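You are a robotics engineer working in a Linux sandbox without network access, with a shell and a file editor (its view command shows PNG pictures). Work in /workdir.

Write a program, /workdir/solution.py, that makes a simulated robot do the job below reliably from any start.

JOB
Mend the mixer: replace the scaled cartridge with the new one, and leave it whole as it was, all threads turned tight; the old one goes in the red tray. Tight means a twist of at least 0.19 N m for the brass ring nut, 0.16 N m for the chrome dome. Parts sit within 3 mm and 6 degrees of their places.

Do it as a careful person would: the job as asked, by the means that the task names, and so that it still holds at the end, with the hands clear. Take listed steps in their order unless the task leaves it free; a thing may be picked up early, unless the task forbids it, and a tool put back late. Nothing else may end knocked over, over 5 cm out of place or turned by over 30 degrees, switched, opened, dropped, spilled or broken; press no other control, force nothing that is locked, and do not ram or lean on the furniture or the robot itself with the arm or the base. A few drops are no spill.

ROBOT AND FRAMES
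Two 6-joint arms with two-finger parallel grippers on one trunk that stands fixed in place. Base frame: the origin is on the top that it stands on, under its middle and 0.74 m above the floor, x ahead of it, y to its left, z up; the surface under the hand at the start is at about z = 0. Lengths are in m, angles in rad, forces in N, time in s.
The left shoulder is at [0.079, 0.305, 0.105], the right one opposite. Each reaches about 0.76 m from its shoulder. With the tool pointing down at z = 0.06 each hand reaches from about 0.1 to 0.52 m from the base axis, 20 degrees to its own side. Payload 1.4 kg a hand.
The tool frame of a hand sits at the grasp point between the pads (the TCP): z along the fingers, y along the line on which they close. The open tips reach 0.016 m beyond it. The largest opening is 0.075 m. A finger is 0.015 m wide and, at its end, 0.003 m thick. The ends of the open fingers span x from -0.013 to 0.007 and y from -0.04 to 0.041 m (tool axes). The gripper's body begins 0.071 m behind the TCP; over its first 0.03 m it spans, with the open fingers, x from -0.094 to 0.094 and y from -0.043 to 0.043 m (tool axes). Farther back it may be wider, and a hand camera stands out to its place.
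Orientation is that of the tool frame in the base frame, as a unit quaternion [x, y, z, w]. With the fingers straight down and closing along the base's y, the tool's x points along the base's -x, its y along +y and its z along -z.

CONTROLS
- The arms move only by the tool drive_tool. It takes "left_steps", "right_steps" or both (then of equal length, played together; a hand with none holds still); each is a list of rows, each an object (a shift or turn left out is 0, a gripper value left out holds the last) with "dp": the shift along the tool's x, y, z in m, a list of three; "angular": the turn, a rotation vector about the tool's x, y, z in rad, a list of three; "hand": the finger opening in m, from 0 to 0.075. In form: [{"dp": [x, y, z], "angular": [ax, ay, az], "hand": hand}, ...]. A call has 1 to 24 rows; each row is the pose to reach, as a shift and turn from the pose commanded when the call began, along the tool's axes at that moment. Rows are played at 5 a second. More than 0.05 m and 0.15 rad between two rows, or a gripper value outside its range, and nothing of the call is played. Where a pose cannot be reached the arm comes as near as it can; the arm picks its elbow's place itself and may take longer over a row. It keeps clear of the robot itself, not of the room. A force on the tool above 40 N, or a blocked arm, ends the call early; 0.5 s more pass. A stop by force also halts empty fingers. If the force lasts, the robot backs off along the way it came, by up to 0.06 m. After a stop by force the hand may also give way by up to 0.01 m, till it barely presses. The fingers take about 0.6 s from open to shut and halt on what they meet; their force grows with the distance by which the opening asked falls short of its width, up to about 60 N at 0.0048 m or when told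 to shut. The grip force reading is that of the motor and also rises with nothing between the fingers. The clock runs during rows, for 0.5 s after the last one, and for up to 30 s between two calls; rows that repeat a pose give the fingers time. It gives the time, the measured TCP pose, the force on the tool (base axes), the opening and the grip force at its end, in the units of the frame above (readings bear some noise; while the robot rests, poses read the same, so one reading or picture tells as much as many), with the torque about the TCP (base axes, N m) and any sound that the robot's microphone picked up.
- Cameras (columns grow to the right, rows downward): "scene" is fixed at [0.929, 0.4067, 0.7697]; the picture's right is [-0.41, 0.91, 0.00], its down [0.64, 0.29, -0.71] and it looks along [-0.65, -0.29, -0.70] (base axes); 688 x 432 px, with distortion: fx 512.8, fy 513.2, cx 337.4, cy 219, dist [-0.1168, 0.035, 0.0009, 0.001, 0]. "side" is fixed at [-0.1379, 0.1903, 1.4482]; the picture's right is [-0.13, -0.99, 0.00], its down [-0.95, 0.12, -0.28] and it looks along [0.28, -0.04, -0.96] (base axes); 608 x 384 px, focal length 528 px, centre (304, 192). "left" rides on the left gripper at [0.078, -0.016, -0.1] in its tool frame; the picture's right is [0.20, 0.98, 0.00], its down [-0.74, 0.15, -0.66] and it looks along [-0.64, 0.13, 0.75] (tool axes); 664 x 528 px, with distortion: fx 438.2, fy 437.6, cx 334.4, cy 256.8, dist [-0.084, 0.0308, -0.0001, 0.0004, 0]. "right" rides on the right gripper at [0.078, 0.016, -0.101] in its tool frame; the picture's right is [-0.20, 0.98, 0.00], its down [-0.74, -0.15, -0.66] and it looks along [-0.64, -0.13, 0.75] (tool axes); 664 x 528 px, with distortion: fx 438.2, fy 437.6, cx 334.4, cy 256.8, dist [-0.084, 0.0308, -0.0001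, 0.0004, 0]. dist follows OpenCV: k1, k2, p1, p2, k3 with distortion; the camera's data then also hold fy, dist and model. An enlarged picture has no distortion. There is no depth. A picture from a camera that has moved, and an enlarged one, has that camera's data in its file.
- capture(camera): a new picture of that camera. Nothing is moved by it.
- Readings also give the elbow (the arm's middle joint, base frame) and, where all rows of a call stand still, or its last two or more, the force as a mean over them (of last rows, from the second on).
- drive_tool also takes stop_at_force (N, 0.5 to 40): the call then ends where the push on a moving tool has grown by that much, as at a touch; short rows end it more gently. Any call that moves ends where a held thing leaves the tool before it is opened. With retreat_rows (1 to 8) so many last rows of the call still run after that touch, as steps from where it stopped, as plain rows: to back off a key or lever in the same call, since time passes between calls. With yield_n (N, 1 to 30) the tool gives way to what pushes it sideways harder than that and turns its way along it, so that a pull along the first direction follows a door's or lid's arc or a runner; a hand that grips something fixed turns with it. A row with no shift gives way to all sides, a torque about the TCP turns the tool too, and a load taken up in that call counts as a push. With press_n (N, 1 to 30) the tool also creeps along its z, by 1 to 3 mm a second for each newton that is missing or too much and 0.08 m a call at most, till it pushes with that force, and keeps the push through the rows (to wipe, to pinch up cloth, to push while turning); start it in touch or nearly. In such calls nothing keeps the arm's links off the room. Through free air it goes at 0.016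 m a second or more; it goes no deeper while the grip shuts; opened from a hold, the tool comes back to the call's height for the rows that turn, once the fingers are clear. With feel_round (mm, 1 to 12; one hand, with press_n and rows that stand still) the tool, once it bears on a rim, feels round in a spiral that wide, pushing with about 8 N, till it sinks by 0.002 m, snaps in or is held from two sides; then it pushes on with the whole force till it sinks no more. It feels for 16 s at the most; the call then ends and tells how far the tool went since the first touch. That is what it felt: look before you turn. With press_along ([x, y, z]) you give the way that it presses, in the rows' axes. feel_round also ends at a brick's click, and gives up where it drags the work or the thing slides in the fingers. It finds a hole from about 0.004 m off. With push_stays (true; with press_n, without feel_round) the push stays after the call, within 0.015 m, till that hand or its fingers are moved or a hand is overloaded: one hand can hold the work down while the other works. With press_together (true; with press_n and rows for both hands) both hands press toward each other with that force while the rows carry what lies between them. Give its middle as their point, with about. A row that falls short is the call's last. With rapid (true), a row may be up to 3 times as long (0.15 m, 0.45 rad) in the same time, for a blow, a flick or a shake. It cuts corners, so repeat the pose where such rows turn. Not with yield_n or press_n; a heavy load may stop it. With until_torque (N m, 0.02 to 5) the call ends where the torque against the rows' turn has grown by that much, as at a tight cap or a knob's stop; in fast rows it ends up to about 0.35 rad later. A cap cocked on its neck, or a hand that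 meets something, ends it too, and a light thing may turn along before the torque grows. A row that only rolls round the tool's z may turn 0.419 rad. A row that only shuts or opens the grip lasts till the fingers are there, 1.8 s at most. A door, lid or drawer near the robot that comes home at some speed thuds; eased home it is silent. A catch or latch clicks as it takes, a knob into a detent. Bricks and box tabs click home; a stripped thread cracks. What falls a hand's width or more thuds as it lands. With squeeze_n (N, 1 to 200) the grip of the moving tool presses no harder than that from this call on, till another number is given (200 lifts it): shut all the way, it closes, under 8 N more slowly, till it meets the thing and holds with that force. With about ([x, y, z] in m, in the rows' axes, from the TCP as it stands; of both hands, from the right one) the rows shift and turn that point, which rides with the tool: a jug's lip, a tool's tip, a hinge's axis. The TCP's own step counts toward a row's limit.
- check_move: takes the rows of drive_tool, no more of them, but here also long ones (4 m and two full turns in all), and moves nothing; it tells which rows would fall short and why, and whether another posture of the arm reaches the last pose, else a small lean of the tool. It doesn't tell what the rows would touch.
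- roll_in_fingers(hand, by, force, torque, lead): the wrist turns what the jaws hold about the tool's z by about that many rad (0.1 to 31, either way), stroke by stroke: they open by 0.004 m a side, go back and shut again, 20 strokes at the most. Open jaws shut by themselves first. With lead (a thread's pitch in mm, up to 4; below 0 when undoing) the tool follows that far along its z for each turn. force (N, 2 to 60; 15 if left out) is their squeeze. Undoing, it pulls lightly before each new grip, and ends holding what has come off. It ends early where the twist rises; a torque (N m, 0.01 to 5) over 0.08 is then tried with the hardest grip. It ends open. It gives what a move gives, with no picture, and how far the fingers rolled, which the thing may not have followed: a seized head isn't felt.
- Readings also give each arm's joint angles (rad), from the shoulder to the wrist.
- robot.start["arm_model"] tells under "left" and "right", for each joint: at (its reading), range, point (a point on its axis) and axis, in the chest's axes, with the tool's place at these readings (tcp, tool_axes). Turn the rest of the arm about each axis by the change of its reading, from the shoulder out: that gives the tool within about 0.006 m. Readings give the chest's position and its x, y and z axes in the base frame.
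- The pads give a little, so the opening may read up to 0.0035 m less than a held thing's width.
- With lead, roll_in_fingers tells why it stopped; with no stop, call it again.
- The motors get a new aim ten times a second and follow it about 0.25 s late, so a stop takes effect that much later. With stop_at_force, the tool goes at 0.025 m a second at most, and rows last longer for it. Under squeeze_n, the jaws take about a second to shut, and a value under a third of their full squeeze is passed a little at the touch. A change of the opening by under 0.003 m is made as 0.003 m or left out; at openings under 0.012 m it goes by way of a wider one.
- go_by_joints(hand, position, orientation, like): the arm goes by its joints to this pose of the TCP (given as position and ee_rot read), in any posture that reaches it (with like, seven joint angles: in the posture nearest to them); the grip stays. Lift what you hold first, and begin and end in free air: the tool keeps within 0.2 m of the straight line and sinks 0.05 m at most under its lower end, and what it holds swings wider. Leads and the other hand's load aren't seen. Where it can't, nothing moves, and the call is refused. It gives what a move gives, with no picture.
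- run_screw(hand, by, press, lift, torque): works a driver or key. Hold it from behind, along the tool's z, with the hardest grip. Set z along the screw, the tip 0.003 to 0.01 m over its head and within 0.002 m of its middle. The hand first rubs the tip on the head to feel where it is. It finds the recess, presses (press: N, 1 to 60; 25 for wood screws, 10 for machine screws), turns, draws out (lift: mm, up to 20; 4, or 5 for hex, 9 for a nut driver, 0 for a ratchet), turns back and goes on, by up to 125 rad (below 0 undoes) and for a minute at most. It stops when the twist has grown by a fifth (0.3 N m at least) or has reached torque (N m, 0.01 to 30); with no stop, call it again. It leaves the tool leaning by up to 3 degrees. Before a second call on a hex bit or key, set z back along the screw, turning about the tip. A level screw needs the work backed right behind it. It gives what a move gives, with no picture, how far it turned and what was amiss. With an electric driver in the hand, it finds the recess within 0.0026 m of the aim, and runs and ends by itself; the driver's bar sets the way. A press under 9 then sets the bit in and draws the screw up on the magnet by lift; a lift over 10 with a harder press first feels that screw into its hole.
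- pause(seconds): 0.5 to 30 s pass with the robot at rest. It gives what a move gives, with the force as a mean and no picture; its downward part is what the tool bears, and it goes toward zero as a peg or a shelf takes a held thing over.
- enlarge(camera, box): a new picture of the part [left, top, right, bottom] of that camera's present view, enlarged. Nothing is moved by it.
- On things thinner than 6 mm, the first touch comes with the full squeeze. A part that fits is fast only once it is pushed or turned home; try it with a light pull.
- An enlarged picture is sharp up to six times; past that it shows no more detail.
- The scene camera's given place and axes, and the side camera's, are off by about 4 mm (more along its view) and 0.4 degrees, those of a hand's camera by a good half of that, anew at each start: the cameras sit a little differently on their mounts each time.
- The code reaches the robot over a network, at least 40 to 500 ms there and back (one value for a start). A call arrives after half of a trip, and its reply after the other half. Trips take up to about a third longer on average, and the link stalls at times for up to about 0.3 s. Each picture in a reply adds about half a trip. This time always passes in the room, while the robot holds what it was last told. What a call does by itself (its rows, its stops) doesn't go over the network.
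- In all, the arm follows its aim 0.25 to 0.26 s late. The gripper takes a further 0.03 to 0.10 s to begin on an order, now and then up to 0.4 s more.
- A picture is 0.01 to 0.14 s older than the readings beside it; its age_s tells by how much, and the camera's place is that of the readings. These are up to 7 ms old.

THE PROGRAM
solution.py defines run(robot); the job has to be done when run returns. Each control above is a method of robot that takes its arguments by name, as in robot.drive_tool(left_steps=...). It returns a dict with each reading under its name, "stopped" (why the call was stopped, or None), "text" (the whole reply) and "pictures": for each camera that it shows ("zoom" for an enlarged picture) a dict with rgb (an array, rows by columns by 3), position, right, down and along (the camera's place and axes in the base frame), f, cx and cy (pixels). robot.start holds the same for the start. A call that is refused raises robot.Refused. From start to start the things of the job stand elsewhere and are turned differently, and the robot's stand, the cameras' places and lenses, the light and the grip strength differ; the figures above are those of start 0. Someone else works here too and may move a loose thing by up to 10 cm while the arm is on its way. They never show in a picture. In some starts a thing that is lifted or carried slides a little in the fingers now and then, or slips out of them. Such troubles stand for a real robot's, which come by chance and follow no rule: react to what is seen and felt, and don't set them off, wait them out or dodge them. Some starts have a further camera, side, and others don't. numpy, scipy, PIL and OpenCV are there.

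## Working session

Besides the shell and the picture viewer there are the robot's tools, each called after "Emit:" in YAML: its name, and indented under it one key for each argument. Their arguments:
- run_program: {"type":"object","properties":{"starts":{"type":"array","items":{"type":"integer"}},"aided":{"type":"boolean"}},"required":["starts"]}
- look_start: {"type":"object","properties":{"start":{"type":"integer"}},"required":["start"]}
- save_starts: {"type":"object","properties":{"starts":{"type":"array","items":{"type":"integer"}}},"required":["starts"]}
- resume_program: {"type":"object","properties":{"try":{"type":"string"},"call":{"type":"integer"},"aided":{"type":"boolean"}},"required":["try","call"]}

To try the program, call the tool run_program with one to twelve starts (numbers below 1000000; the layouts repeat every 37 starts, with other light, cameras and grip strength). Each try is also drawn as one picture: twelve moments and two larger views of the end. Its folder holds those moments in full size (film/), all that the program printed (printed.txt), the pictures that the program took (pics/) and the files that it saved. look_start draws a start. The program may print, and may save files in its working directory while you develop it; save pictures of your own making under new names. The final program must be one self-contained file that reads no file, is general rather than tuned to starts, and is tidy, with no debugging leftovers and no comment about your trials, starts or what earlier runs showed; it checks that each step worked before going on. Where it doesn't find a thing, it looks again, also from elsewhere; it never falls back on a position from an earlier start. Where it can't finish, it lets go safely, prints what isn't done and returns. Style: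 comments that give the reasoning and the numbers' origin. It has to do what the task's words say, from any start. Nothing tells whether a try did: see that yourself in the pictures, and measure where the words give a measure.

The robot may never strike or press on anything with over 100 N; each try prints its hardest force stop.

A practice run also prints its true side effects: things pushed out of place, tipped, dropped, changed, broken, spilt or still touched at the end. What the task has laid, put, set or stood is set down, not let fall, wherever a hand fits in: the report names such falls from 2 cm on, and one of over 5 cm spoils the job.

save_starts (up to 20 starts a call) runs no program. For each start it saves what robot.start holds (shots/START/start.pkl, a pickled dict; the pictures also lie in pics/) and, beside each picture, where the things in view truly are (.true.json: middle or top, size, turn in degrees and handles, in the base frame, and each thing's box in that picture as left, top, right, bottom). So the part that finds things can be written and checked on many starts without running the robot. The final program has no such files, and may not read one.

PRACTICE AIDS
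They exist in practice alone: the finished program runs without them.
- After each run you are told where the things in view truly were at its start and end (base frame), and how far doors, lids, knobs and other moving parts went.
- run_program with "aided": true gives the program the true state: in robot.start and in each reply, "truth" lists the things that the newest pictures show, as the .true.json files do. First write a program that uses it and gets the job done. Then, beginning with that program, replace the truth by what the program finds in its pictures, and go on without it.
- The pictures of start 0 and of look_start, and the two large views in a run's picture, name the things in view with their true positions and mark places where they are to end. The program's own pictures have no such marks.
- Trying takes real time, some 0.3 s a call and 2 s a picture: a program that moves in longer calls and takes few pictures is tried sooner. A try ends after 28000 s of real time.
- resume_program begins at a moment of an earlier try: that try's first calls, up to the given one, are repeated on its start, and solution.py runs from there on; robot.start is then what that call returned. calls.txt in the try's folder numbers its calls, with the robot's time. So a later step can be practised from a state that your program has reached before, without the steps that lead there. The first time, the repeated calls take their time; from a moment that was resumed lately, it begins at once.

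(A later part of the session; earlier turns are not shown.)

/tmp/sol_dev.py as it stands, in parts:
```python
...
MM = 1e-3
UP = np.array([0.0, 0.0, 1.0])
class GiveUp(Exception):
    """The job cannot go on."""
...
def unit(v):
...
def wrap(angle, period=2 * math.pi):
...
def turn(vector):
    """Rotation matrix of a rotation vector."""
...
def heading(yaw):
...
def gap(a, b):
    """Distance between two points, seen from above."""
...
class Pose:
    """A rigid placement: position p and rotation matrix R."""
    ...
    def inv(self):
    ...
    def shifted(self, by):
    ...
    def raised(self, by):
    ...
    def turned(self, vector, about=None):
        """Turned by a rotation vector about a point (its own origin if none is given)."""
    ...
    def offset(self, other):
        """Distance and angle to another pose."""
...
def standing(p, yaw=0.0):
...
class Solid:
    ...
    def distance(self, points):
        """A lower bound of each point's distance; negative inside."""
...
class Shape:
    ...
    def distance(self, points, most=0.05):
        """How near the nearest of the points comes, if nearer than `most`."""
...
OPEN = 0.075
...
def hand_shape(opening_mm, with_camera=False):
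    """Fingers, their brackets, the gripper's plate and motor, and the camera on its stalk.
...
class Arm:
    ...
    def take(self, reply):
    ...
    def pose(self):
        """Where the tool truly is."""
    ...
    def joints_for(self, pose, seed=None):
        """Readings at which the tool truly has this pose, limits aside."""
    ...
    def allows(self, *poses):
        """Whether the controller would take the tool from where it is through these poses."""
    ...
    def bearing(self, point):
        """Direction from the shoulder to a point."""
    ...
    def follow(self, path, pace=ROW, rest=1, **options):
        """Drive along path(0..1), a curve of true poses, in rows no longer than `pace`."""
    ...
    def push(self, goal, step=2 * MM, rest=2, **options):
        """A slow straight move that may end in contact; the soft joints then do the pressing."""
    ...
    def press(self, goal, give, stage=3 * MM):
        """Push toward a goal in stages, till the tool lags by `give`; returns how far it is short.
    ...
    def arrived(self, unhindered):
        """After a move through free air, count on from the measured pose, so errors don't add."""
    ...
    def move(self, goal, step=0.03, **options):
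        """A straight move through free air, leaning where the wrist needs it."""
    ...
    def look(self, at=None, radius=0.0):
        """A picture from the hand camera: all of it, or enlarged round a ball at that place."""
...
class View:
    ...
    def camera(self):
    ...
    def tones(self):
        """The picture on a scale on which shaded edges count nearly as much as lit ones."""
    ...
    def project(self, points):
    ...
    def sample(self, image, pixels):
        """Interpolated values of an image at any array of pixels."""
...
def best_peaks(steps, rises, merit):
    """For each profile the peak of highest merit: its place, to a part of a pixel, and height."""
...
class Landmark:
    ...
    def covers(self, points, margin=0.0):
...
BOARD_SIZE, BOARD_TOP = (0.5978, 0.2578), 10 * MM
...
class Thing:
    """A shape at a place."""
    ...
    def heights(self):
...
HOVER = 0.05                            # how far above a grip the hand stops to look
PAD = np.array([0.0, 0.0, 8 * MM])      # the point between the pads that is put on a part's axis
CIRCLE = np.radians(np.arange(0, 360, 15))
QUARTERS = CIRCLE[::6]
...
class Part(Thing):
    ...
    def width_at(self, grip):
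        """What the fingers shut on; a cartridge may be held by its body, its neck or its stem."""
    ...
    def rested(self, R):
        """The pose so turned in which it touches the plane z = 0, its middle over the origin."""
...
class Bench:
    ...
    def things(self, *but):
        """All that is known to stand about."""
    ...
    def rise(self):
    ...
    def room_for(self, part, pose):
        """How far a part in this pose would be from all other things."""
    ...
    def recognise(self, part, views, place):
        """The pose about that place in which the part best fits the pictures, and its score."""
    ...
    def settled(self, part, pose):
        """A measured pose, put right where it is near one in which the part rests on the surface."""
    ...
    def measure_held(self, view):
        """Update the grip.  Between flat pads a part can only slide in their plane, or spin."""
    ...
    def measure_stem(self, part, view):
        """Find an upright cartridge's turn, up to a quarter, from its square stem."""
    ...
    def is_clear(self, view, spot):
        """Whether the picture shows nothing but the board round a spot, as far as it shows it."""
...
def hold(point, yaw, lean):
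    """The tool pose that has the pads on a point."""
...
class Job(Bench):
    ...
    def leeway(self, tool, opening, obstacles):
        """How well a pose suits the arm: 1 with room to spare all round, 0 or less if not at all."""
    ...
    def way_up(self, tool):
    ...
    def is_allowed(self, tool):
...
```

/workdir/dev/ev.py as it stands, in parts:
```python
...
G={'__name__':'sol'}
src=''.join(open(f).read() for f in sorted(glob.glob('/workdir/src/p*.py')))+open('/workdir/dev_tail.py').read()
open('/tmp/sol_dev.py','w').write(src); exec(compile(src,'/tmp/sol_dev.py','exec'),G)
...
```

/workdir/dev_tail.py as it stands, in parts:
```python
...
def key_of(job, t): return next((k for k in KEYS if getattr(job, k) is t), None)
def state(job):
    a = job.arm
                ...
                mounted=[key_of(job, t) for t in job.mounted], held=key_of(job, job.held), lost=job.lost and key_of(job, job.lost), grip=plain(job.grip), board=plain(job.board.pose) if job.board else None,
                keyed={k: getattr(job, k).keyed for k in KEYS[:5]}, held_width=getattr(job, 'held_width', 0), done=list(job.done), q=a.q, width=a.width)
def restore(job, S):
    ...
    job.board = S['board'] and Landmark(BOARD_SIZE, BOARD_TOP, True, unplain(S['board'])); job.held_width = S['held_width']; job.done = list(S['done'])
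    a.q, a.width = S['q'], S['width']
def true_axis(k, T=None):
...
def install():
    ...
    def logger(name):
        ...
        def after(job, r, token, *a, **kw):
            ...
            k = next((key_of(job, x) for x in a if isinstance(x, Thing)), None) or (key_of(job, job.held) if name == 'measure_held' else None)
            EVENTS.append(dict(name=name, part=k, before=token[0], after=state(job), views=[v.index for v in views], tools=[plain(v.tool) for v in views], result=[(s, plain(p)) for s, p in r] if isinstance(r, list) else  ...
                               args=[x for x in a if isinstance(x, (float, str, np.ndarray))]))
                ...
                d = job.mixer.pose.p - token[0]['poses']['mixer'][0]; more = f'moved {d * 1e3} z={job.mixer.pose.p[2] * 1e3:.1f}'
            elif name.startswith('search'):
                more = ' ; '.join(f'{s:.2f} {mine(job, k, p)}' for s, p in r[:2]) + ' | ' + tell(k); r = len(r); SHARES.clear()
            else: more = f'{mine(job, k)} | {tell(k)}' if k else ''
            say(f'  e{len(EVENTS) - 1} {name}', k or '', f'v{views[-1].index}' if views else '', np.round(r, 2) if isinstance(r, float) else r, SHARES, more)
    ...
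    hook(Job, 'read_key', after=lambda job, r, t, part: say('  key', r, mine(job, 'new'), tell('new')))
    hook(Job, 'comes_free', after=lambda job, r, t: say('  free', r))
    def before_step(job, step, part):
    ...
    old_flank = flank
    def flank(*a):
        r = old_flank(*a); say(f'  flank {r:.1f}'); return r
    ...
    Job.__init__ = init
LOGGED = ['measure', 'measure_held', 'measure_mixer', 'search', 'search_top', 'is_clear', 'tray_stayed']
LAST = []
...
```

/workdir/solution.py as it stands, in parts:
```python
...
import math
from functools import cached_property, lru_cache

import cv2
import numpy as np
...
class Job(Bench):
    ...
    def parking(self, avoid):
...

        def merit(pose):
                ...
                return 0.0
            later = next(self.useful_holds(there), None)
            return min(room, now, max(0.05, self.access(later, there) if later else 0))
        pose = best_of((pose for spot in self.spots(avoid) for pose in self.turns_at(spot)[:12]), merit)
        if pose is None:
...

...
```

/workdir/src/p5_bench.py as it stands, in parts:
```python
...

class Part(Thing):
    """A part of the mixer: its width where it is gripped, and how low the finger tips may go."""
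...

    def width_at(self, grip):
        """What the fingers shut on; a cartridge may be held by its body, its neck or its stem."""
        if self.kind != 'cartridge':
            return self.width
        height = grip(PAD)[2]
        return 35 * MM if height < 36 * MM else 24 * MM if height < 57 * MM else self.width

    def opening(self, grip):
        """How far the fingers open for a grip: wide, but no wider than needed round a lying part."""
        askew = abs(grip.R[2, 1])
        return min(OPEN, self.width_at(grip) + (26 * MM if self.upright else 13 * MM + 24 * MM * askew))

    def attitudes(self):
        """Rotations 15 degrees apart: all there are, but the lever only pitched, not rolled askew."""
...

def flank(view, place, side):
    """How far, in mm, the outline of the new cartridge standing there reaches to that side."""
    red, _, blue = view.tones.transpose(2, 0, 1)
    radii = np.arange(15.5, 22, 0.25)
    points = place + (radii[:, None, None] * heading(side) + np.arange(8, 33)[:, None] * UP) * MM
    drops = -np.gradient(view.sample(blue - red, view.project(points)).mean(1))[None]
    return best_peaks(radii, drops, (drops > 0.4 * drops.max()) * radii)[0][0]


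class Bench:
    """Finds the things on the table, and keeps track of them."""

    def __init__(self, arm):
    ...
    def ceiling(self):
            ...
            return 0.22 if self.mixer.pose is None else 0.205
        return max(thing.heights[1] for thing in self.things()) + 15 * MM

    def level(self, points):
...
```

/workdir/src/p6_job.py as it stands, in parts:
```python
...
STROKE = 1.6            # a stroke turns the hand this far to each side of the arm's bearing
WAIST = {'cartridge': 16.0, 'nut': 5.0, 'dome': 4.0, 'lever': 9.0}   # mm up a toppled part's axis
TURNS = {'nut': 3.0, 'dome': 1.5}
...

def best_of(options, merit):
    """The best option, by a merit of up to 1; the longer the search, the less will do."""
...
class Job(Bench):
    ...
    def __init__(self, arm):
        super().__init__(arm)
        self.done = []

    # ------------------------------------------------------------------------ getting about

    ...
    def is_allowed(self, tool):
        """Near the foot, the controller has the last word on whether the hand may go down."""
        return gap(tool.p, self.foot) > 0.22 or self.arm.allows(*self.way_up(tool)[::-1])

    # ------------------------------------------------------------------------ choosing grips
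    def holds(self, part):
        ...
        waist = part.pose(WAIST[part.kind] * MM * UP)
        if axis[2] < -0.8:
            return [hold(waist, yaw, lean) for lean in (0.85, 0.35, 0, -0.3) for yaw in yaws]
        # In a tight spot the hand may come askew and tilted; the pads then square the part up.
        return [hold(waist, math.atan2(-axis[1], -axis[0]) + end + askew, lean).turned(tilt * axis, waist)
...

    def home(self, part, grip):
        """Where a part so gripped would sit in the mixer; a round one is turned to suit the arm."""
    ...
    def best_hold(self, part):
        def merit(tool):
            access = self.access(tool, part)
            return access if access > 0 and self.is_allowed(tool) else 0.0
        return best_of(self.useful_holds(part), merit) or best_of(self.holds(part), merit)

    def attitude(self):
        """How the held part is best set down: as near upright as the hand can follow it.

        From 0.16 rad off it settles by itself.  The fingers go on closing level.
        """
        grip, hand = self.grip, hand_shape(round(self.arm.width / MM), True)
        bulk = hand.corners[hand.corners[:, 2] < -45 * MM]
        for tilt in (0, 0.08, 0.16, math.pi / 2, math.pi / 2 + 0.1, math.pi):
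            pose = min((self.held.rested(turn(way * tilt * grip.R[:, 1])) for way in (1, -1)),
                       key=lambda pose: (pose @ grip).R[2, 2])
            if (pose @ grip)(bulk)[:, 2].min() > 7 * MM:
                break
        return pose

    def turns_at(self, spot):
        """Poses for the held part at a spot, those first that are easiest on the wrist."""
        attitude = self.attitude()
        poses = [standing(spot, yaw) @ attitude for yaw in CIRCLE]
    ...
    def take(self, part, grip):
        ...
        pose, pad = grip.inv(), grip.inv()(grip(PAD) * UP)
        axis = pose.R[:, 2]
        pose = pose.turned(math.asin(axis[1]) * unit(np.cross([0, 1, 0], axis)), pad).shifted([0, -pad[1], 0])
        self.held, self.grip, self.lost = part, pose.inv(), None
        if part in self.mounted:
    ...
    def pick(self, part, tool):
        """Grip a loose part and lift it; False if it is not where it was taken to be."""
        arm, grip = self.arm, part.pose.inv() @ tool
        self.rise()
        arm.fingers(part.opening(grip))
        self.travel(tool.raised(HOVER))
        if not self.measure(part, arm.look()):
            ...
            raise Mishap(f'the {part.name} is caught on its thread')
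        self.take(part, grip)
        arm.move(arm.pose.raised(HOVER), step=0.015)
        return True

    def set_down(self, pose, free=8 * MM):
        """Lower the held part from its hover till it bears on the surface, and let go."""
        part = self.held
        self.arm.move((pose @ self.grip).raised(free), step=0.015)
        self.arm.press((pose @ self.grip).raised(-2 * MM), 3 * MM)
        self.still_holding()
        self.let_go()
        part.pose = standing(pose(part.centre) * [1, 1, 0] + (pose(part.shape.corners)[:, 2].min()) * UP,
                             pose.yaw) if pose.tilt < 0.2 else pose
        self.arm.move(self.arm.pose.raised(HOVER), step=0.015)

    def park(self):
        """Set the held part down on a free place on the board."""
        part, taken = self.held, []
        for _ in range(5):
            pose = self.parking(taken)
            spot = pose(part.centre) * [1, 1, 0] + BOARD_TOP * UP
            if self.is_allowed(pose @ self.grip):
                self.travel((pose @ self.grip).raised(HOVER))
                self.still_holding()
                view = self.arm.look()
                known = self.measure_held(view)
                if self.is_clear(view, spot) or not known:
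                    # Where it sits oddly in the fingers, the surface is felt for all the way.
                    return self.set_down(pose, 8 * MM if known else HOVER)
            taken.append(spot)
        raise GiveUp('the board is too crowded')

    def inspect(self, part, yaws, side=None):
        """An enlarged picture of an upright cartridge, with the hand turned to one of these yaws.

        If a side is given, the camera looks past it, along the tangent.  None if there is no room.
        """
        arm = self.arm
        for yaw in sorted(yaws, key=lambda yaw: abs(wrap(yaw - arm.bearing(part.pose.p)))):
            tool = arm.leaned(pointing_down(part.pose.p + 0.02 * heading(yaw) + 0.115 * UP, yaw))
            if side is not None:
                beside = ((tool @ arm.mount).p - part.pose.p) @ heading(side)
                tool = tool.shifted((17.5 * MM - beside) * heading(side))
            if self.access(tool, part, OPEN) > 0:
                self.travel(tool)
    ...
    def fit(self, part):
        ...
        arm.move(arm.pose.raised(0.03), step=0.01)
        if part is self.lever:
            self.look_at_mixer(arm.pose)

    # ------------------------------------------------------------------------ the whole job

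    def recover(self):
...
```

View /workdir/m.png

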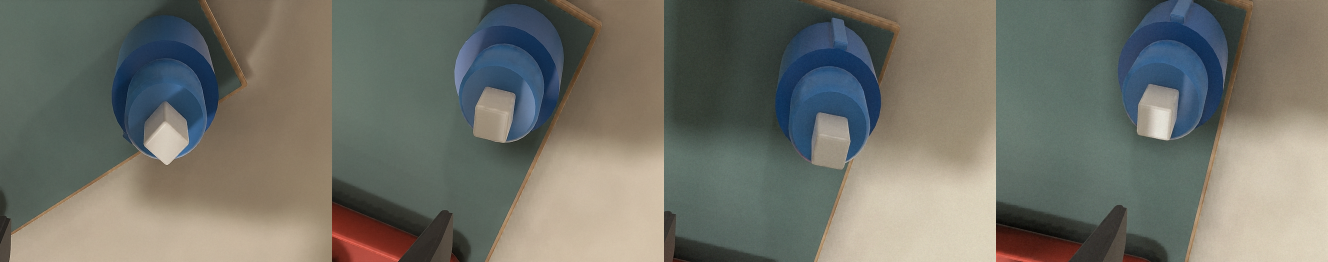

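```bash
cd /workdir/dev && cat > d37.py <<'E'
from ev import *
import re,os
def flank2(view, place, side):
    _, green, blue = view.tones.transpose(2, 0, 1)
    radii = np.arange(15.5, 22, 0.25)
    points = place + (radii[:, None, None] * heading(side) + np.arange(8, 33)[:, None] * UP) * MM
    drops = -np.gradient(np.maximum(view.sample(blue - green, view.project(points)), 0.03).mean(1))[None]
    return best_peaks(radii, drops, (drops > 0.4 * drops.max()) * radii)[0][0]
A=[];B=[]
for p in sorted(glob.glob('/workdir/runs/03[3-6]_*/notes.txt')):
    r=p.split('/')[-2]; L=open(p).read().split('\n')
    for a,b in zip(L,L[1:]):
        if 'flank' not in b: continue
        m=re.search(r'e(\d+) measure new',a); t=re.search(r'true new.*yaw=(-?\d+)',a)
        if not m or not t: continue
        try: job,V,e=event(r,int(m[1]),'after')
        except Exception as x: continue
        v=V[0]; part=job.new; job.measure_stem(part,v)
        sides=part.pose.yaw+QUARTERS; side=max(sides,key=lambda s:-abs((v.camera.p-part.pose.p)@heading(s)-0.0175))
        rib=job.mixer.pose.yaw+np.radians(int(t[1]))+np.pi/2
        (A if abs(wrap(rib-side))<0.5 else B).append((round(float(flank2(v,part.pose.p,side)),1),float(b.split()[-1]),r[-3:]))
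print('rib',sorted(A)); print('plain',sorted(B))
E
python d37.py
```

```text
rib [(19.4, 19.5, '122'), (19.4, 19.5, '123'), (19.5, 19.3, '125'), (19.5, 19.5, '144'), (19.5, 19.6, '117'), (19.5, 19.6, '118'), (19.5, 19.7, '116'), (19.6, 19.5, '126'), (19.6, 19.6, '119'), (19.6, 19.6, '121'), (19.6, 19.6, '125'), (19.7, 19.6, '120')]
plain [(17.2, 17.0, '116'), (17.2, 19.3, '125'), (17.4, 17.4, '119'), (17.4, 17.4, '122'), (17.4, 20.6, '119'), (17.5, 17.3, '125'), (17.5, 17.4, '117'), (17.5, 17.4, '117'), (17.5, 17.4, '119'), (17.5, 17.4, '125'), (17.5, 17.4, '126'), (17.5, 17.5, '116'), (17.5, 17.5, '116'), (17.5, 17.5, '122'), (17.5, 17.5, '122'), (17.5, 17.5, '125'), (17.5, 17.5, '125'), (17.5, 17.6, '125'), (17.6, 17.5, '125'), (17.6, 17.6, '125')]
```

```bash
cd /workdir/dev && cat > e4.py <<'E'
from ed import *
with F('p5') as f:
    f.between('def flank(','\n\nclass Bench','''def flank(view, place, side):
    """How far, in mm, the outline of the new cartridge standing there reaches to that side."""
    _, green, blue = view.tones.transpose(2, 0, 1)
    radii = np.arange(15.5, 22, 0.25)
    points = place + (radii[:, None, None] * heading(side) + np.arange(8, 33)[:, None] * UP) * MM
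    # Clipped, so that the board, its wooden rim and the table all look alike behind the blue.
    blueness = np.maximum(view.sample(blue - green, view.project(points)), 0.03)
    drops = -np.gradient(blueness.mean(1))[None]
    return best_peaks(radii, drops, (drops > 0.4 * drops.max()) * radii)[0][0]
''')
    f.between('    def width_at(','    def attitudes','''    def width_at(self, grip):
        """What the fingers shut on: a cartridge's body, neck or stem; a lever's cap either way."""
        if self.kind != 'cartridge':
            return 26 * MM if is_endwise(grip) else self.width
        height = grip(PAD)[2]
        return 35 * MM if height < 36 * MM else 24 * MM if height < 57 * MM else self.width

    def opening(self, grip):
        """How far the fingers open for a grip: wide, but no wider than needed round a lying part."""
        askew = 0.2 if self.kind == 'lever' else abs(grip.R[2, 1])
        return min(OPEN, self.width_at(grip) + (26 * MM if self.upright else 13 * MM + 24 * MM * askew))

''')
    f.sub('''class Part(Thing):''','''def is_endwise(grip):
    """Whether the fingers shut along the part's axis."""
    return abs(grip.R[2, 1]) > 0.7


class Part(Thing):''')
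    f.sub('''        return max(thing.heights[1] for thing in self.things()) + 15 * MM
''','''        # A lever held askew may swing its handle lower on the way than at either end.
        askew = self.held is self.lever and self.grip.R[2, 2] > -0.7
        return max(thing.heights[1] for thing in self.things()) + (40 if askew else 15) * MM
''')
with F('p6') as f:
    f.sub("WAIST = {'cartridge': 16.0, 'nut': 5.0, 'dome': 4.0, 'lever': 9.0}","WAIST = {'cartridge': 16.0, 'nut': 5.0, 'dome': 4.0, 'lever': 11.0}")
    f.sub('''def best_of(''','''def slant(grip):
    """How far a hand on the lever has come round from its top, over the back of its cap."""
    return wrap(math.atan2(grip.R[0, 2], -grip.R[2, 2]) - math.pi / 2) + math.pi / 2


def needs_dragging(grip):
    """Whether a lever so held can be righted by its handle's tip, but not by the wrist alone."""
    return not is_endwise(grip) and (1.0 if grip.R[1, 1] > 0 else 0.7) < slant(grip) < 2.75


def best_of(''')
    f.sub('''        self.done = []
''','''        self.done = []
        self.failed = []        # holds that came to nothing
''')
    f.sub('''        """Near the foot, the controller has the last word on whether the hand may go down."""
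        return gap(tool.p, self.foot) > 0.22 or self.arm.allows(*self.way_up(tool)[::-1])
''','''        """Near the foot or the trunk, the controller has the last word on whether the hand may go down."""
        far = min(gap(tool.p, self.foot), gap(tool.p, (0, 0))) > 0.22
        return far or self.arm.allows(*self.way_up(tool)[::-1])
''')
    f.sub('''        if axis[2] < -0.8:
            return [hold(waist, yaw, lean) for lean in (0.85, 0.35, 0, -0.3) for yaw in yaws]
''','''        if part is self.lever:
            return self.cap_holds(part, waist)
        if axis[2] < -0.8:
            return [hold(waist, yaw, lean) for lean in (0.85, 0.35, 0, -0.3) for yaw in yaws]
''')
    f.sub('''    def home(self, part, grip):''','''    def cap_holds(self, lever, waist):
        """Holds on a toppled lever: across its cap or, if it lies on its side, on the cap's faces."""
        across = lever.pose.R[:, 1]
        if abs(across[2]) > 0.7:
            across, waist = lever.pose.R[:, 2], lever.pose(lever.centre * 0.83) + 8 * MM * UP
        tools = []
        for lean in (0.35, 0, 0.6, -0.25, -0.5, 0.85):
            for y in (across, -across):
                yaw = math.atan2(-y[0], y[1])
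                tool = hold(waist, yaw, lean).turned(math.asin(y[2]) * heading(yaw), waist)
                hand = Thing('hand', hand_shape(round(lever.width_at(lever.pose.inv() @ tool) / MM) + 8, True), tool)
                tools += [tool] * bool(hand.distance(lever) > 1 * MM)
        return tools

    def home(self, part, grip):''')
    f.sub('''        if axis[2] < -0.8:
            return (tool for''','''        if part is self.lever:
            return (tool for tool in self.holds(part) if slant(part.pose.inv() @ tool) < 2.75)
        if axis[2] < -0.8:
            return (tool for''')
    f.sub('''            access = self.access(tool, part)
''','''            access = self.access(tool, part)
            if any(np.all(np.less(tool.offset(other), (10 * MM, 0.1))) for other in self.failed):
                access /= 100
''')
    f.between('    def attitude(self)','    def turns_at','''    def attitude(self):
        """How the held part is best set down: as near upright as the hand can follow it.

        From 0.16 rad off it settles by itself; the squat lever does so from 0.9 rad.
        """
        grip, hand = self.grip, hand_shape(round(self.arm.width / MM), True)
        bulk = hand.corners[hand.corners[:, 2] < -45 * MM]
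        axis = grip.R[:, 0] if is_endwise(grip) else grip.R[:, 1]
        tilts = (0.3, 0.6, 0.75) if self.held is self.lever else (math.pi / 2, math.pi / 2 + 0.1)
        for tilt in (0, 0.08, 0.16, *tilts, math.pi):
            pose = min((self.held.rested(turn(way * tilt * axis)) for way in (1, -1)),
                       key=lambda pose: (pose @ grip).R[2, 2])
            if (pose @ grip)(bulk)[:, 2].min() > 7 * MM:
                break
        return pose

''')
    f.sub('''        axis = pose.R[:, 2]
        pose = pose.turned(math.asin(axis[1]) * unit(np.cross([0, 1, 0], axis)), pad).shifted([0, -pad[1], 0])
''','''        if not is_endwise(grip):
            axis = pose.R[:, 2]
            pose = pose.turned(math.asin(axis[1]) * unit(np.cross([0, 1, 0], axis)), pad).shifted([0, -pad[1], 0])
''')
    f.sub('''        arm, grip = self.arm, part.pose.inv() @ tool
        self.rise()
''','''        arm, grip = self.arm, part.pose.inv() @ tool
        self.failed.append(tool)
        self.rise()
''')
    f.sub('''        self.take(part, grip)
        arm.move(arm.pose.raised(HOVER), step=0.015)
''','''        self.take(part, grip)
        self.failed.clear()
        arm.move(arm.pose.raised(HOVER), step=0.015)
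''')
    f.between('    def set_down(','    def inspect(','''    def set_down(self, pose, free=8 * MM):
        """Lower the held part from its hover till it bears on the surface, and let go."""
        arm, part = self.arm, self.held
        arm.move((pose @ self.grip).raised(free), step=0.015)
        arm.press((pose @ self.grip).raised(-2 * MM), 3 * MM)
        self.still_holding()
        self.let_go()
        part.pose = standing(pose(part.centre) * [1, 1, 0] + (pose(part.shape.corners)[:, 2].min()) * UP,
                             pose.yaw) if pose.tilt < 0.8 else pose
        if is_endwise(self.grip):
            arm.move(arm.pose @ Pose([0, 0, -0.035]), step=0.01)    # one finger is under it
        arm.move(arm.pose.raised(HOVER), step=0.015)

    def park(self):
        """Set the held part down on a free place on the board."""
        part, taken = self.held, []
        self.rise()
        self.still_holding()
        if part is self.lever and needs_dragging(self.grip) and self.drag_upright():
            return
        for _ in range(8):
            pose = self.parking(taken)
            spot = pose(part.centre) * [1, 1, 0] + BOARD_TOP * UP
            if self.is_allowed(pose @ self.grip):
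                self.travel((pose @ self.grip).raised(HOVER))
                self.still_holding()
                view = self.arm.look()
                known = self.measure_held(view)
                clear = known and self.is_clear(view, spot)
                if clear or not known or len(taken) > 2:
                    # Unless all is as expected, the surface is felt for all the way down.
                    return self.set_down(pose, 8 * MM if clear else HOVER)
            taken.append(spot)
        raise GiveUp('the board is too crowded')

    def drag(self, end):
        """The lever's pose and the tool's, as it is righted on its way to this pose on the board.

        The hand leans till the handle hangs 0.45 rad past the vertical, and stands it on its tip.
        As the hand then sinks and backs away, the tip trails and turns the cap between the pads.
        """
        way, pad = np.sign(self.grip.R[1, 1]), self.grip(PAD)
        lean = np.clip(slant(self.grip) - 1.2, 0.35, 1.35)

        def path(share):
            pose = end @ self.lever.rested(turn([0, (1 - share) * (slant(self.grip) - lean), 0]))
            pose = pose.shifted((end(pad + [0.085 * (1 - share) ** 2, 0, 0]) - pose(pad)) * [1, 1, 0])
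            return pose, hold(pose(pad), end.yaw + (way < 0) * math.pi, way * (lean + share * (0.35 - lean)))
        return path

    def drag_upright(self):
        """Right the held lever on a free stretch of the board; False if there is none."""
        arm, lever = self.arm, self.lever

        def merit(end):
            if not self.board.covers(end([[0.14, 0, 0]]), -10 * MM)[0] or arm.room(self.drag(end)(0)[1]) < 0.1:
                return 0.0
            stages = [self.drag(end)(share) for share in np.linspace(0, 1, 5)]
            room = min(self.room_for(lever, pose) for pose, _ in stages) / (45 * MM)
            return room > 0.4 and min(room, self.access(stages[0][1], lever), self.access(stages[-1][1], lever),
                                      *[self.leeway(tool, lever.width, self.things()) for _, tool in stages])
        end = best_of((standing(spot, yaw) for spot in self.spots([]) for yaw in CIRCLE), merit)
        if end is None:
            return False
        self.travel(self.drag(end)(0)[1].raised(HOVER))
        self.look_at_held()
        path = self.drag(end)
        arm.move(path(0)[1].raised(8 * MM), step=0.015)
        arm.push(path(0)[1], rest=1)
        self.close_on(lever, lever.width, 15)
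        arm.arrived(arm.follow(lambda share: path(share)[1], (0.006, 0.05)))
        self.grip = end.inv() @ path(1)[1]
        self.set_down(end, 0.0)
        return True

''')
with F('dev_tail.py') as f:
    f.sub("'search', 'search_top', 'is_clear'","'recognise', 'places', 'is_clear'")
    f.sub("result=[(s, plain(p)) for s, p in r] if isinstance(r, list) else r","result=(r[0], plain(r[1])) if name == 'recognise' else r")
    f.between("            elif name.startswith('search')","            else: more =","""            elif name == 'recognise':
                more = (mine(job, k, r[1]) if r[1] else '') + ' | ' + tell(k); r = float(r[0]); SHARES.clear()
            elif name == 'places':
                more = ' ; '.join(mine(job, k, Pose(p)).split(' yaw')[0][5:] for p in r[:3]) + ' | ' + tell(k); r = len(r)
""")
    f.sub("done=list(job.done), q=a.q,","done=list(job.done), first=FIRST(job), q=a.q,")
    f.sub("def state(job):","""_F = [None]
def FIRST(job):
    if _F[0] is None and job.first_sight is not None: _F[0] = np.round(job.first_sight * 100).astype(np.int16)
    return _F[0]
def state(job):""")
    f.sub("    a.q, a.width = S['q'], S['width']","    a.q, a.width = S['q'], S['width']; job.first_sight = None if S.get('first') is None else S['first'] / 100")
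    f.sub("    hook(Job, 'comes_free'","    hook(Job, 'drag_upright', lambda job: say(f'  drag slant {slant(job.grip):.2f}', job.grip.R[1, 1] > 0), lambda job, r, t: say('  dragged', r, mine(job, 'lever'), tell('lever')))\n    hook(Job, 'comes_free'")
E
python e4.py; cat > d38.py <<'E'
from ev import *
import os,time,sys
RUNS=sorted(os.path.basename(p) for p in glob.glob('/workdir/runs/037_*'))
class Halt(Exception): pass
for r in RUNS:
    for i in events(r,'toss','lever'):
        job,V,e=event(r,i); part=job.lever; t0=time.time(); job.arm.allows=lambda *a: True
        s,pose=job.recognise(part,V[e['nover']:],e['place']); part.pose=job.settled(part,pose)
        tool=job.best_hold(part); txt=f"{r[-3:]} {s:.2f} tilt {np.degrees(pose.tilt):.0f}->{np.degrees(part.pose.tilt):.0f} roll {part.pose.R[2,1]:.2f} holds {len(job.holds(part))}"
        if tool is None: print(txt,'NO HOLD'); continue
        grip=part.pose.inv()@tool; txt+=f" access {job.access(tool,part):.2f} slant {slant(grip):.2f} way {grip.R[1,1]:.0f}"
        job.take(part,grip); job.arm.width=0.044
        if needs_dragging(job.grip):
            def travel(t): raise Halt(t)
            job.travel=travel
            try: txt+=str(job.drag_upright())
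            except Halt as h: t=h.args[0]; txt+=f' drag from {t.p} z {t.R[:,2]}'
        else: txt+=f' attitude {np.degrees(job.attitude().tilt):.0f}'
        print(txt,f'{time.time()-t0:.0f}s',flush=True)
E
python d38.py
```

```text
127 0.58 tilt 79->79 roll -0.01 holds 12 access 1.00 slant 1.03 way -1 drag from [0.23 0.06 0.11] z [-0.09 -0.33 -0.94] 14s
128 0.71 tilt 58->58 roll -0.00 holds 12 access 1.00 slant 0.67 way -1 attitude 5 13s
129 0.72 tilt 3->0 roll 0.00 holds 20 access 0.70 slant -0.20 way -1 attitude 0 13s
130 0.65 tilt 1->1 roll 0.00 holds 20 access 1.00 slant -0.35 way -1 attitude 0 13s
131 0.55 tilt 13->13 roll -0.04 holds 20 access 0.41 slant -0.50 way -1 attitude 0 14s
132 0.57 tilt 176->177 roll -0.00 holds 12 access 1.00 slant 3.55 way 1 attitude 180 15s
133 0.57 tilt 14->14 roll 0.01 holds 20 access 0.97 slant -0.35 way -1 attitude 0 11s
134 0.63 tilt 56->56 roll 0.02 holds 12 access 1.00 slant 0.62 way -1 attitude 5 13s
135 0.67 tilt 2->2 roll -0.01 holds 20 access 1.00 slant -0.35 way -1 attitude 0 11s
136 0.61 tilt 161->161 roll 0.17 holds 12 access 0.67 slant 3.43 way 1 attitude 180 13s
138 0.42 tilt 175->177 roll 0.00 holds 12 access 0.69 slant 2.95 way 1 attitude 180 13s
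139 0.69 tilt 6->0 roll 0.00 holds 20 access 0.69 slant -0.20 way -1 attitude 0 10s
```

```bash
cd /workdir/dev && cat > d39.py <<'E'
from ev import *
import os,time,sys
class Halt(Exception): pass
def try_drag(job,part,tool):
    grip=part.pose.inv()@tool; job.take(part,grip); job.arm.width=0.044; t0=time.time()
    def travel(t): raise Halt(t)
    job.travel=travel
    try: txt=str(job.drag_upright())
    except Halt as h: t=h.args[0]; txt=f' drag from {t.p} z {t.R[:,2]}'
    job.held=None; return txt+f' {time.time()-t0:.0f}s'
for r in ('037_start132','037_start136'):
    i=events(r,'toss','lever')[0]; job,V,e=event(r,i); part=job.lever; job.arm.allows=lambda *a: True
    s,pose=job.recognise(part,V[e['nover']:],e['place']); part.pose=job.settled(part,pose)
    print(r,part.pose.p,'handle-bearing',wrap(math.atan2(part.pose.R[1,0],part.pose.R[0,0])-job.arm.bearing(part.pose.p)))
    for tool in job.holds(part):
        g=part.pose.inv()@tool; q=job.arm.joints_for(tool)
        print(f'  slant {slant(g):.2f} way {g.R[1,1]:.0f} access {job.access(tool,part):.2f}',None if q is None else job.arm.kin.room(q))
    tool=job.best_hold(part); job.take(part,part.pose.inv()@tool); job.arm.width=0.044; t0=time.time()
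    part.pose=job.parking([]); job.held=None; print(' parked',part.pose.p,time.time()-t0)
    for tool in list(job.useful_holds(part)):
        g=part.pose.inv()@tool; print(f'  slant {slant(g):.2f} way {g.R[1,1]:.0f} access {job.access(tool,part):.2f}',try_drag(job,part,tool))
E
python d39.py
```

```text
037_start132 [0.3  0.06 0.04] handle-bearing -2.4546768586521663
  slant 3.55 way 1 access 1.00 [2.21 1.73 1.07 0.84 1.34 1.36]
  slant 2.85 way -1 access -1.00 [ 2.27  1.61  1.41  0.19  1.3  -1.72]
  slant 3.20 way 1 access 1.00 [2.31 1.62 1.4  0.49 1.5  1.44]
  slant 3.20 way -1 access -1.00 [ 2.15  1.74  1.08  0.57  1.5  -1.87]
  slant 3.80 way 1 access 1.00 [2.11 1.59 0.86 1.09 1.15 1.32]
  slant 2.60 way -1 access -1.00 [ 2.33  1.4   1.34 -0.1   1.19 -1.59]
  slant 2.95 way 1 access 1.00 [2.37 1.41 1.36 0.22 1.38 1.51]
  slant 3.45 way -1 access -1.00 [ 2.05  1.62  0.87  0.83  1.38 -1.96]
  slant 2.70 way 1 access -1.00 [ 2.41  1.17  1.07 -0.06  1.27  1.59]
  slant 3.70 way -1 access -1.00 [ 1.94  1.56  0.68  1.09  1.16 -2.03]
  slant 4.05 way 1 access 1.00 [2.   1.51 0.65 1.37 0.93 1.32]
  slant 2.35 way -1 access -1.00 [ 2.38  1.15  1.03 -0.42  1.12 -1.46]
 parked [0.29 0.14 0.04] 0.09778690338134766
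  slant 2.54 way -1 access -1.00  drag from [0.31 0.1  0.14] z [ 0.94  0.25 -0.23] 1s
  slant 2.64 way 1 access 0.48  drag from [0.31 0.06 0.15] z [ 0.25 -0.94 -0.22] 0s
  slant 2.29 way -1 access -1.00  drag from [0.31 0.13 0.14] z [ 0.86  0.23 -0.46] 1s
037_start136 [0.34 0.11 0.04] handle-bearing -3.0750556593976865
  slant 3.78 way 1 access 0.34 [2.33 1.65 1.01 0.93 1.36 1.97]
  slant 3.08 way -1 access -1.00 [ 2.35  1.62  1.43  0.12  1.43 -1.26]
  slant 3.43 way 1 access 0.67 [2.35 1.62 1.43 0.48 1.39 1.93]
  slant 3.43 way -1 access -1.00 [ 2.34  1.65  1.01  0.57  1.39 -1.23]
  slant 4.03 way 1 access -0.21 [2.32 1.46 0.73 1.27 1.35 2.01]
  slant 2.83 way -1 access -1.00 [ 2.36  1.37  1.27 -0.2   1.46 -1.28]
  slant 3.18 way 1 access 0.60 [2.37 1.37 1.27 0.15 1.41 1.91]
  slant 3.68 way -1 access -1.00 [ 2.33  1.46  0.73  0.91  1.37 -1.19]
  slant 2.93 way 1 access -1.00 [ 2.38  1.08  0.89 -0.19  1.43  1.89]
  slant 3.93 way -1 access -1.00 [ 2.33  1.3   0.45  1.29  1.36 -1.15]
  slant 4.28 way 1 access -0.50 [2.32 1.31 0.45 1.42 1.35 2.05]
  slant 2.58 way -1 access -1.00 [ 2.38  1.09  0.89 -0.54  1.49 -1.28]
 parked [0.22 0.07 0.04] 0.2496480941772461
  slant 2.54 way -1 access -1.00  drag from [0.3  0.09 0.14] z [ 0.94  0.25 -0.23] 1s
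  slant 2.64 way 1 access -1.00  drag from [0.3  0.07 0.15] z [ 0.98  0.   -0.22] 0s
  slant 2.29 way -1 access -1.00  drag from [0.3  0.06 0.14] z [ 0.86  0.23 -0.46] 0s
```

```bash
cd /workdir/dev && cat > e5.py <<'E'
from ed import *
with F('p6') as f:
    f.sub('''            later = next(self.useful_holds(there), None)
            return min(room, now, max(0.05, self.access(later, there) if later else 0))
''','''            later = [self.access(tool, there) for tool in islice(self.useful_holds(there), 1 if there.upright else 4)]
            return min(room, now, max([0.05, *later]))
''')
    f.sub("self.turns_at(spot)[:12]","self.turns_at(spot)[:14]")
with F('p1') as f:
    f.sub("from functools import cached_property, lru_cache\n","from functools import cached_property, lru_cache\nfrom itertools import islice\n")
E
python e5.py; python d39.py | grep -A4 parked; cat > lever_tail.py <<'E'

def lever_mend(job):
    arm = job.arm
    rng = np.random.default_rng(int(abs(P.start['left_position'][0] * 1e4 + P.start['left_position'][1] * 1e7)))
    arm.move(arm.pose.raised(15 * MM)); arm.move(arm.pose.raised(0.25 - arm.pose.p[2])); job.survey()
    part = job.lever; job.take_off(part)
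    for n in range(3):
        job.rise()
        for _ in range(300):
            b = arm.bearing(job.mixer.pose.p) + rng.choice([-1, -1, -1, 1]) * rng.uniform(0.35, 0.7); r = rng.uniform(0.26, 0.33)
            tool = pointing_down(job.foot + r * heading(b) + rng.uniform(0.11, 0.15) * UP, b, rng.uniform(1.1, 1.55))
            tool = tool.turned(rng.choice([-1, 1]) * rng.uniform(1.45, 1.95) * tool.R[:, 2])
            if job.leeway(tool, 0.075, job.things()) > 0.2 and job.lowest(tool) > 0.04 and job.board.covers(tool.p[None], -0.04)[0] and (tool @ job.grip.inv()).tilt > 1.45: break
        else: say('no toss'); return
        arm.swing(arm.joints_for(job.aloft(tool))); arm.move(tool)
        arm.take(P.drive_tool(left_steps=[{'hand': arm.width + 0.012}] * 4 + [{'hand': 0.0}] * 4)); arm.aim = arm.read
        LAST.append('toss'); job.recover(); P.capture(camera='scene'); say('== tossed', tell('lever'))
        job.persist(job.fetch, part)
        say('== fetched', tell('lever'))
    job.park()
Job.mend = lever_mend
E
cd ..; python build.py; cat dev/lever_tail.py >> solution.py
```

```text
 parked [0.29 0.14 0.04] 0.0976402759552002
  slant 2.54 way -1 access -1.00  drag from [0.31 0.1  0.14] z [ 0.94  0.25 -0.23] 1s
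  slant 2.64 way 1 access 0.48  drag from [0.31 0.06 0.15] z [ 0.25 -0.94 -0.22] 0s
  slant 2.29 way -1 access -1.00  drag from [0.31 0.13 0.14] z [ 0.86  0.23 -0.46] 1s
037_start136 [0.34 0.11 0.04] handle-bearing -3.0750556593976865
--
 parked [0.22 0.07 0.04] 0.26728129386901855
  slant 2.54 way -1 access -1.00  drag from [0.3  0.09 0.14] z [ 0.94  0.25 -0.23] 1s
  slant 2.64 way 1 access -1.00  drag from [0.3  0.07 0.15] z [ 0.98  0.   -0.22] 0s
  slant 2.29 way -1 access -1.00  drag from [0.3  0.06 0.14] z [ 0.86  0.23 -0.46] 0s
```

Emit:
run_program:
  starts: [140,141,142,143,145,146]
  aided: true

```text
start 140: the program ran to its end; ended at 99 s after 52 calls; force stops 0; side effects: bm lever is still touched; picture: runs/038_start140/film.png
truly, at the start (base frame, m): new cartridge middle [0.204, 0.352, 0.047], turned -84.0 degrees; chrome dome middle [0.335, 0.195, 0.126], turned -180.0 degrees; tap lever middle [0.299, 0.195, 0.152], turned -180.0 degrees; scrap top [0.36, 0.345, 0.014], turned -90.0 degrees; red tray middle [0.36, 0.345, 0.023], turned -90.0 degrees; basin mixer middle [0.317, 0.195, 0.064], turned -180.0 degrees; tap board middle [0.32, 0.12, 0.005], turned -90.0 degrees; basin mixer leaflet middle [0.59, -0.128, 0.133], turned -93.0 degrees; yellow t-shirt middle [0.49, 0.532, 0.022], its own corners (two of the hem, then the upper outer ends) [[0.513, 0.481, 0.003], [0.484, 0.536, 0.002], [0.552, 0.564, 0.001], [0.375, 0.488, 0.002]], the middle of its top edge [0.455, 0.577, 0.002], 22% lying open
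truly, at the end (base frame, m): new cartridge middle [0.204, 0.352, 0.047], turned -84.0 degrees; chrome dome middle [0.335, 0.195, 0.126], turned -180.0 degrees; tap lever middle [0.299, 0.195, 0.18], turned 180.0 degrees; scaled cartridge middle [0.335, 0.194, 0.113], turned -180.0 degrees; scrap top [0.36, 0.345, 0.014], turned -90.0 degrees; basin mixer middle [0.317, 0.195, 0.064], turned -180.0 degrees; tap board middle [0.32, 0.12, 0.005], turned -90.0 degrees; red tray middle [0.36, 0.345, 0.023], turned -90.0 degrees; basin mixer leaflet middle [0.59, -0.128, 0.133], turned -93.0 degrees; yellow t-shirt middle [0.49, 0.532, 0.022], its own corners (two of the hem, then the upper outer ends) [[0.513, 0.481, 0.003], [0.484, 0.536, 0.002], [0.552, 0.564, 0.001], [0.375, 0.488, 0.002]], the middle of its top edge [0.455, 0.577, 0.002], 22% lying open
calls 52 views 19 real 122 cpu 15

start 141: the program ran to its end; ended at 110 s after 57 calls; force stops 0; side effects: bm lever is still touched; picture: runs/038_start141/film.png
truly, at the start (base frame, m): new cartridge middle [0.14, 0.385, 0.016], turned 87.0 degrees; chrome dome middle [0.382, 0.247, 0.126], turned 161.0 degrees; tap lever middle [0.348, 0.259, 0.152], turned 161.0 degrees; scrap top [0.36, 0.445, 0.014], turned -90.0 degrees; red tray middle [0.36, 0.445, 0.023], turned -90.0 degrees; basin mixer middle [0.365, 0.253, 0.064], turned 161.0 degrees; tap board middle [0.32, 0.22, 0.005], turned -90.0 degrees; basin mixer leaflet middle [0.596, -0.061, 0.133], turned -91.0 degrees; yellow t-shirt middle [0.49, 0.632, 0.022], its own corners (two of the hem, then the upper outer ends) [[0.513, 0.581, 0.003], [0.484, 0.636, 0.002], [0.552, 0.664, 0.001], [0.375, 0.588, 0.002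]], the middle of its top edge [0.455, 0.677, 0.002], 22% lying open
truly, at the end (base frame, m): new cartridge middle [0.14, 0.385, 0.016], turned 87.0 degrees; chrome dome middle [0.382, 0.247, 0.126], turned 161.0 degrees; tap lever middle [0.348, 0.259, 0.18], turned 161.0 degrees; scaled cartridge middle [0.382, 0.246, 0.113], turned 162.0 degrees; scrap top [0.36, 0.445, 0.014], turned -90.0 degrees; basin mixer middle [0.365, 0.253, 0.064], turned 161.0 degrees; tap board middle [0.32, 0.22, 0.005], turned -90.0 degrees; red tray middle [0.36, 0.445, 0.023], turned -90.0 degrees; basin mixer leaflet middle [0.596, -0.061, 0.133], turned -91.0 degrees; yellow t-shirt middle [0.49, 0.632, 0.022], its own corners (two of the hem, then the upper outer ends) [[0.513, 0.581, 0.003], [0.484, 0.636, 0.002], [0.552, 0.664, 0.001], [0.375, 0.588, 0.002]], the middle of its top edge [0.455, 0.677, 0.002], 22% lying open
truly, parts that move: iron heat dial turns from 0 (shut) to 270 (open) degrees: 0 at the start, 0 to 0 on the way, 0 at the end
calls 57 views 22 real 127 cpu 19

start 142: the program ran to its end; ended at 98 s after 52 calls; force stops 0; side effects: bm lever is still touched; picture: runs/038_start142/film.png
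truly, at the start (base frame, m): new cartridge middle [0.231, 0.39, 0.047], turned 131.0 degrees; chrome dome middle [0.335, 0.195, 0.126], turned -180.0 degrees; tap lever middle [0.299, 0.195, 0.152], turned -180.0 degrees; scrap top [0.36, 0.345, 0.014], turned -90.0 degrees; red tray middle [0.36, 0.345, 0.023], turned -90.0 degrees; basin mixer middle [0.317, 0.195, 0.064], turned -180.0 degrees; basin mixer leaflet middle [0.577, -0.25, 0.133], turned -88.0 degrees; tap board middle [0.32, 0.12, 0.005], turned -90.0 degrees; yellow t-shirt middle [0.49, 0.532, 0.022], its own corners (two of the hem, then the upper outer ends) [[0.513, 0.481, 0.003], [0.484, 0.536, 0.002], [0.552, 0.564, 0.001], [0.375, 0.488, 0.002]], the middle of its top edge [0.455, 0.577, 0.002], 22% lying open
truly, at the end (base frame, m): new cartridge middle [0.231, 0.39, 0.047], turned 131.0 degrees; chrome dome middle [0.335, 0.195, 0.126], turned -180.0 degrees; tap lever middle [0.298, 0.195, 0.18], turned -180.0 degrees; scaled cartridge middle [0.335, 0.194, 0.113], turned -180.0 degrees; scrap top [0.36, 0.345, 0.014], turned -90.0 degrees; basin mixer middle [0.317, 0.195, 0.064], turned -180.0 degrees; basin mixer leaflet middle [0.577, -0.25, 0.133], turned -88.0 degrees; tap board middle [0.32, 0.12, 0.005], turned -90.0 degrees; red tray middle [0.36, 0.345, 0.023], turned -90.0 degrees; yellow t-shirt middle [0.49, 0.532, 0.022], its own corners (two of the hem, then the upper outer ends) [[0.513, 0.481, 0.003], [0.484, 0.536, 0.002], [0.552, 0.564, 0.001], [0.375, 0.488, 0.002]], the middle of its top edge [0.455, 0.577, 0.002], 22% lying open
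calls 52 views 20 real 118 cpu 17

start 143: the program ran to its end; ended at 102 s after 55 calls; force stops 0; side effects: bm lever is still touched; picture: runs/038_start143/film.png
truly, at the start (base frame, m): new cartridge middle [0.237, 0.298, 0.047], turned -31.0 degrees; chrome dome middle [0.335, 0.195, 0.126], turned -180.0 degrees; tap lever middle [0.299, 0.195, 0.152], turned -180.0 degrees; scrap top [0.27, 0.422, 0.014], turned 82.0 degrees; basin mixer middle [0.317, 0.195, 0.064], turned -180.0 degrees; basin mixer leaflet middle [0.573, -0.201, 0.133], turned -88.0 degrees; red tray middle [0.27, 0.423, 0.022], turned 82.0 degrees; tap board middle [0.32, 0.12, 0.005], turned -90.0 degrees; yellow t-shirt middle [0.49, 0.532, 0.022], its own corners (two of the hem, then the upper outer ends) [[0.513, 0.481, 0.003], [0.484, 0.536, 0.002], [0.552, 0.564, 0.001], [0.375, 0.488, 0.002]], the middle of its top edge [0.455, 0.577, 0.002], 22% lying open
truly, at the end (base frame, m): new cartridge middle [0.237, 0.298, 0.047], turned -31.0 degrees; chrome dome middle [0.335, 0.195, 0.126], turned -180.0 degrees; tap lever middle [0.298, 0.195, 0.18], turned 180.0 degrees; scaled cartridge middle [0.335, 0.194, 0.113], turned -180.0 degrees; scrap top [0.27, 0.422, 0.014], turned 82.0 degrees; basin mixer middle [0.317, 0.195, 0.064], turned -180.0 degrees; tap board middle [0.32, 0.12, 0.005], turned -90.0 degrees; basin mixer leaflet middle [0.573, -0.201, 0.133], turned -88.0 degrees; red tray middle [0.27, 0.423, 0.022], turned 82.0 degrees; yellow t-shirt middle [0.49, 0.532, 0.022], its own corners (two of the hem, then the upper outer ends) [[0.513, 0.481, 0.003], [0.484, 0.536, 0.002], [0.552, 0.564, 0.001], [0.375, 0.488, 0.002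]], the middle of its top edge [0.455, 0.577, 0.002], 22% lying open
calls 55 views 19 real 126 cpu 16

start 145: the program ran to its end; ended at 99 s after 55 calls; force stops 0; side effects: bm lever is still touched; picture: runs/038_start145/film.png
truly, at the start (base frame, m): new cartridge middle [0.24, 0.398, 0.047], turned 65.0 degrees; chrome dome middle [0.335, 0.195, 0.126], turned -180.0 degrees; tap lever middle [0.299, 0.195, 0.152], turned -180.0 degrees; scrap top [0.36, 0.345, 0.014], turned -90.0 degrees; red tray middle [0.36, 0.345, 0.023], turned -90.0 degrees; basin mixer middle [0.317, 0.195, 0.064], turned -180.0 degrees; basin mixer leaflet middle [0.589, -0.207, 0.133], turned -91.0 degrees; tap board middle [0.32, 0.12, 0.005], turned -90.0 degrees; yellow t-shirt middle [0.49, 0.532, 0.022], its own corners (two of the hem, then the upper outer ends) [[0.513, 0.481, 0.003], [0.484, 0.536, 0.002], [0.552, 0.564, 0.001], [0.375, 0.488, 0.002]], the middle of its top edge [0.455, 0.577, 0.002], 22% lying open
truly, at the end (base frame, m): new cartridge middle [0.24, 0.398, 0.047], turned 65.0 degrees; chrome dome middle [0.335, 0.195, 0.126], turned -180.0 degrees; tap lever middle [0.299, 0.195, 0.179], turned -180.0 degrees; scaled cartridge middle [0.335, 0.194, 0.113], turned -180.0 degrees; scrap top [0.36, 0.345, 0.014], turned -90.0 degrees; basin mixer middle [0.317, 0.195, 0.064], turned -180.0 degrees; tap board middle [0.32, 0.12, 0.005], turned -90.0 degrees; basin mixer leaflet middle [0.589, -0.207, 0.133], turned -91.0 degrees; red tray middle [0.36, 0.345, 0.023], turned -90.0 degrees; yellow t-shirt middle [0.49, 0.532, 0.022], its own corners (two of the hem, then the upper outer ends) [[0.513, 0.481, 0.003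], [0.484, 0.536, 0.002], [0.552, 0.564, 0.001], [0.375, 0.488, 0.002]], the middle of its top edge [0.455, 0.577, 0.002], 22% lying open
calls 55 views 20 real 125 cpu 16

start 146: the program ran to its end; ended at 113 s after 57 calls; force stops 0; side effects: bm lever is still touched; picture: runs/038_start146/film.png
truly, at the start (base frame, m): new cartridge middle [0.244, 0.366, 0.047], turned -32.0 degrees; chrome dome middle [0.335, 0.195, 0.126], turned -180.0 degrees; tap lever middle [0.299, 0.195, 0.152], turned -180.0 degrees; scrap top [0.36, 0.345, 0.014], turned -90.0 degrees; red tray middle [0.36, 0.345, 0.023], turned -90.0 degrees; basin mixer middle [0.317, 0.195, 0.064], turned -180.0 degrees; basin mixer leaflet middle [0.584, -0.218, 0.133], turned -96.0 degrees; tap board middle [0.32, 0.12, 0.005], turned -90.0 degrees; yellow t-shirt middle [0.49, 0.532, 0.022], its own corners (two of the hem, then the upper outer ends) [[0.513, 0.481, 0.003], [0.484, 0.536, 0.002], [0.552, 0.564, 0.001], [0.375, 0.488, 0.002]], the middle of its top edge [0.455, 0.577, 0.002], 22% lying open
truly, at the end (base frame, m): new cartridge middle [0.245, 0.366, 0.047], turned -32.0 degrees; chrome dome middle [0.335, 0.195, 0.126], turned -180.0 degrees; tap lever middle [0.298, 0.196, 0.179], turned 180.0 degrees; scaled cartridge middle [0.335, 0.194, 0.113], turned -180.0 degrees; scrap top [0.36, 0.345, 0.014], turned -90.0 degrees; basin mixer middle [0.317, 0.195, 0.064], turned -180.0 degrees; tap board middle [0.32, 0.12, 0.005], turned -90.0 degrees; basin mixer leaflet middle [0.584, -0.218, 0.133], turned -96.0 degrees; red tray middle [0.36, 0.345, 0.023], turned -90.0 degrees; yellow t-shirt middle [0.49, 0.532, 0.022], its own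 corners (two of the hem, then the upper outer ends) [[0.513, 0.481, 0.003], [0.484, 0.536, 0.002], [0.552, 0.564, 0.001], [0.375, 0.488, 0.002]], the middle of its top edge [0.455, 0.577, 0.002], 22% lying open
calls 57 views 20 real 123 cpu 16
```

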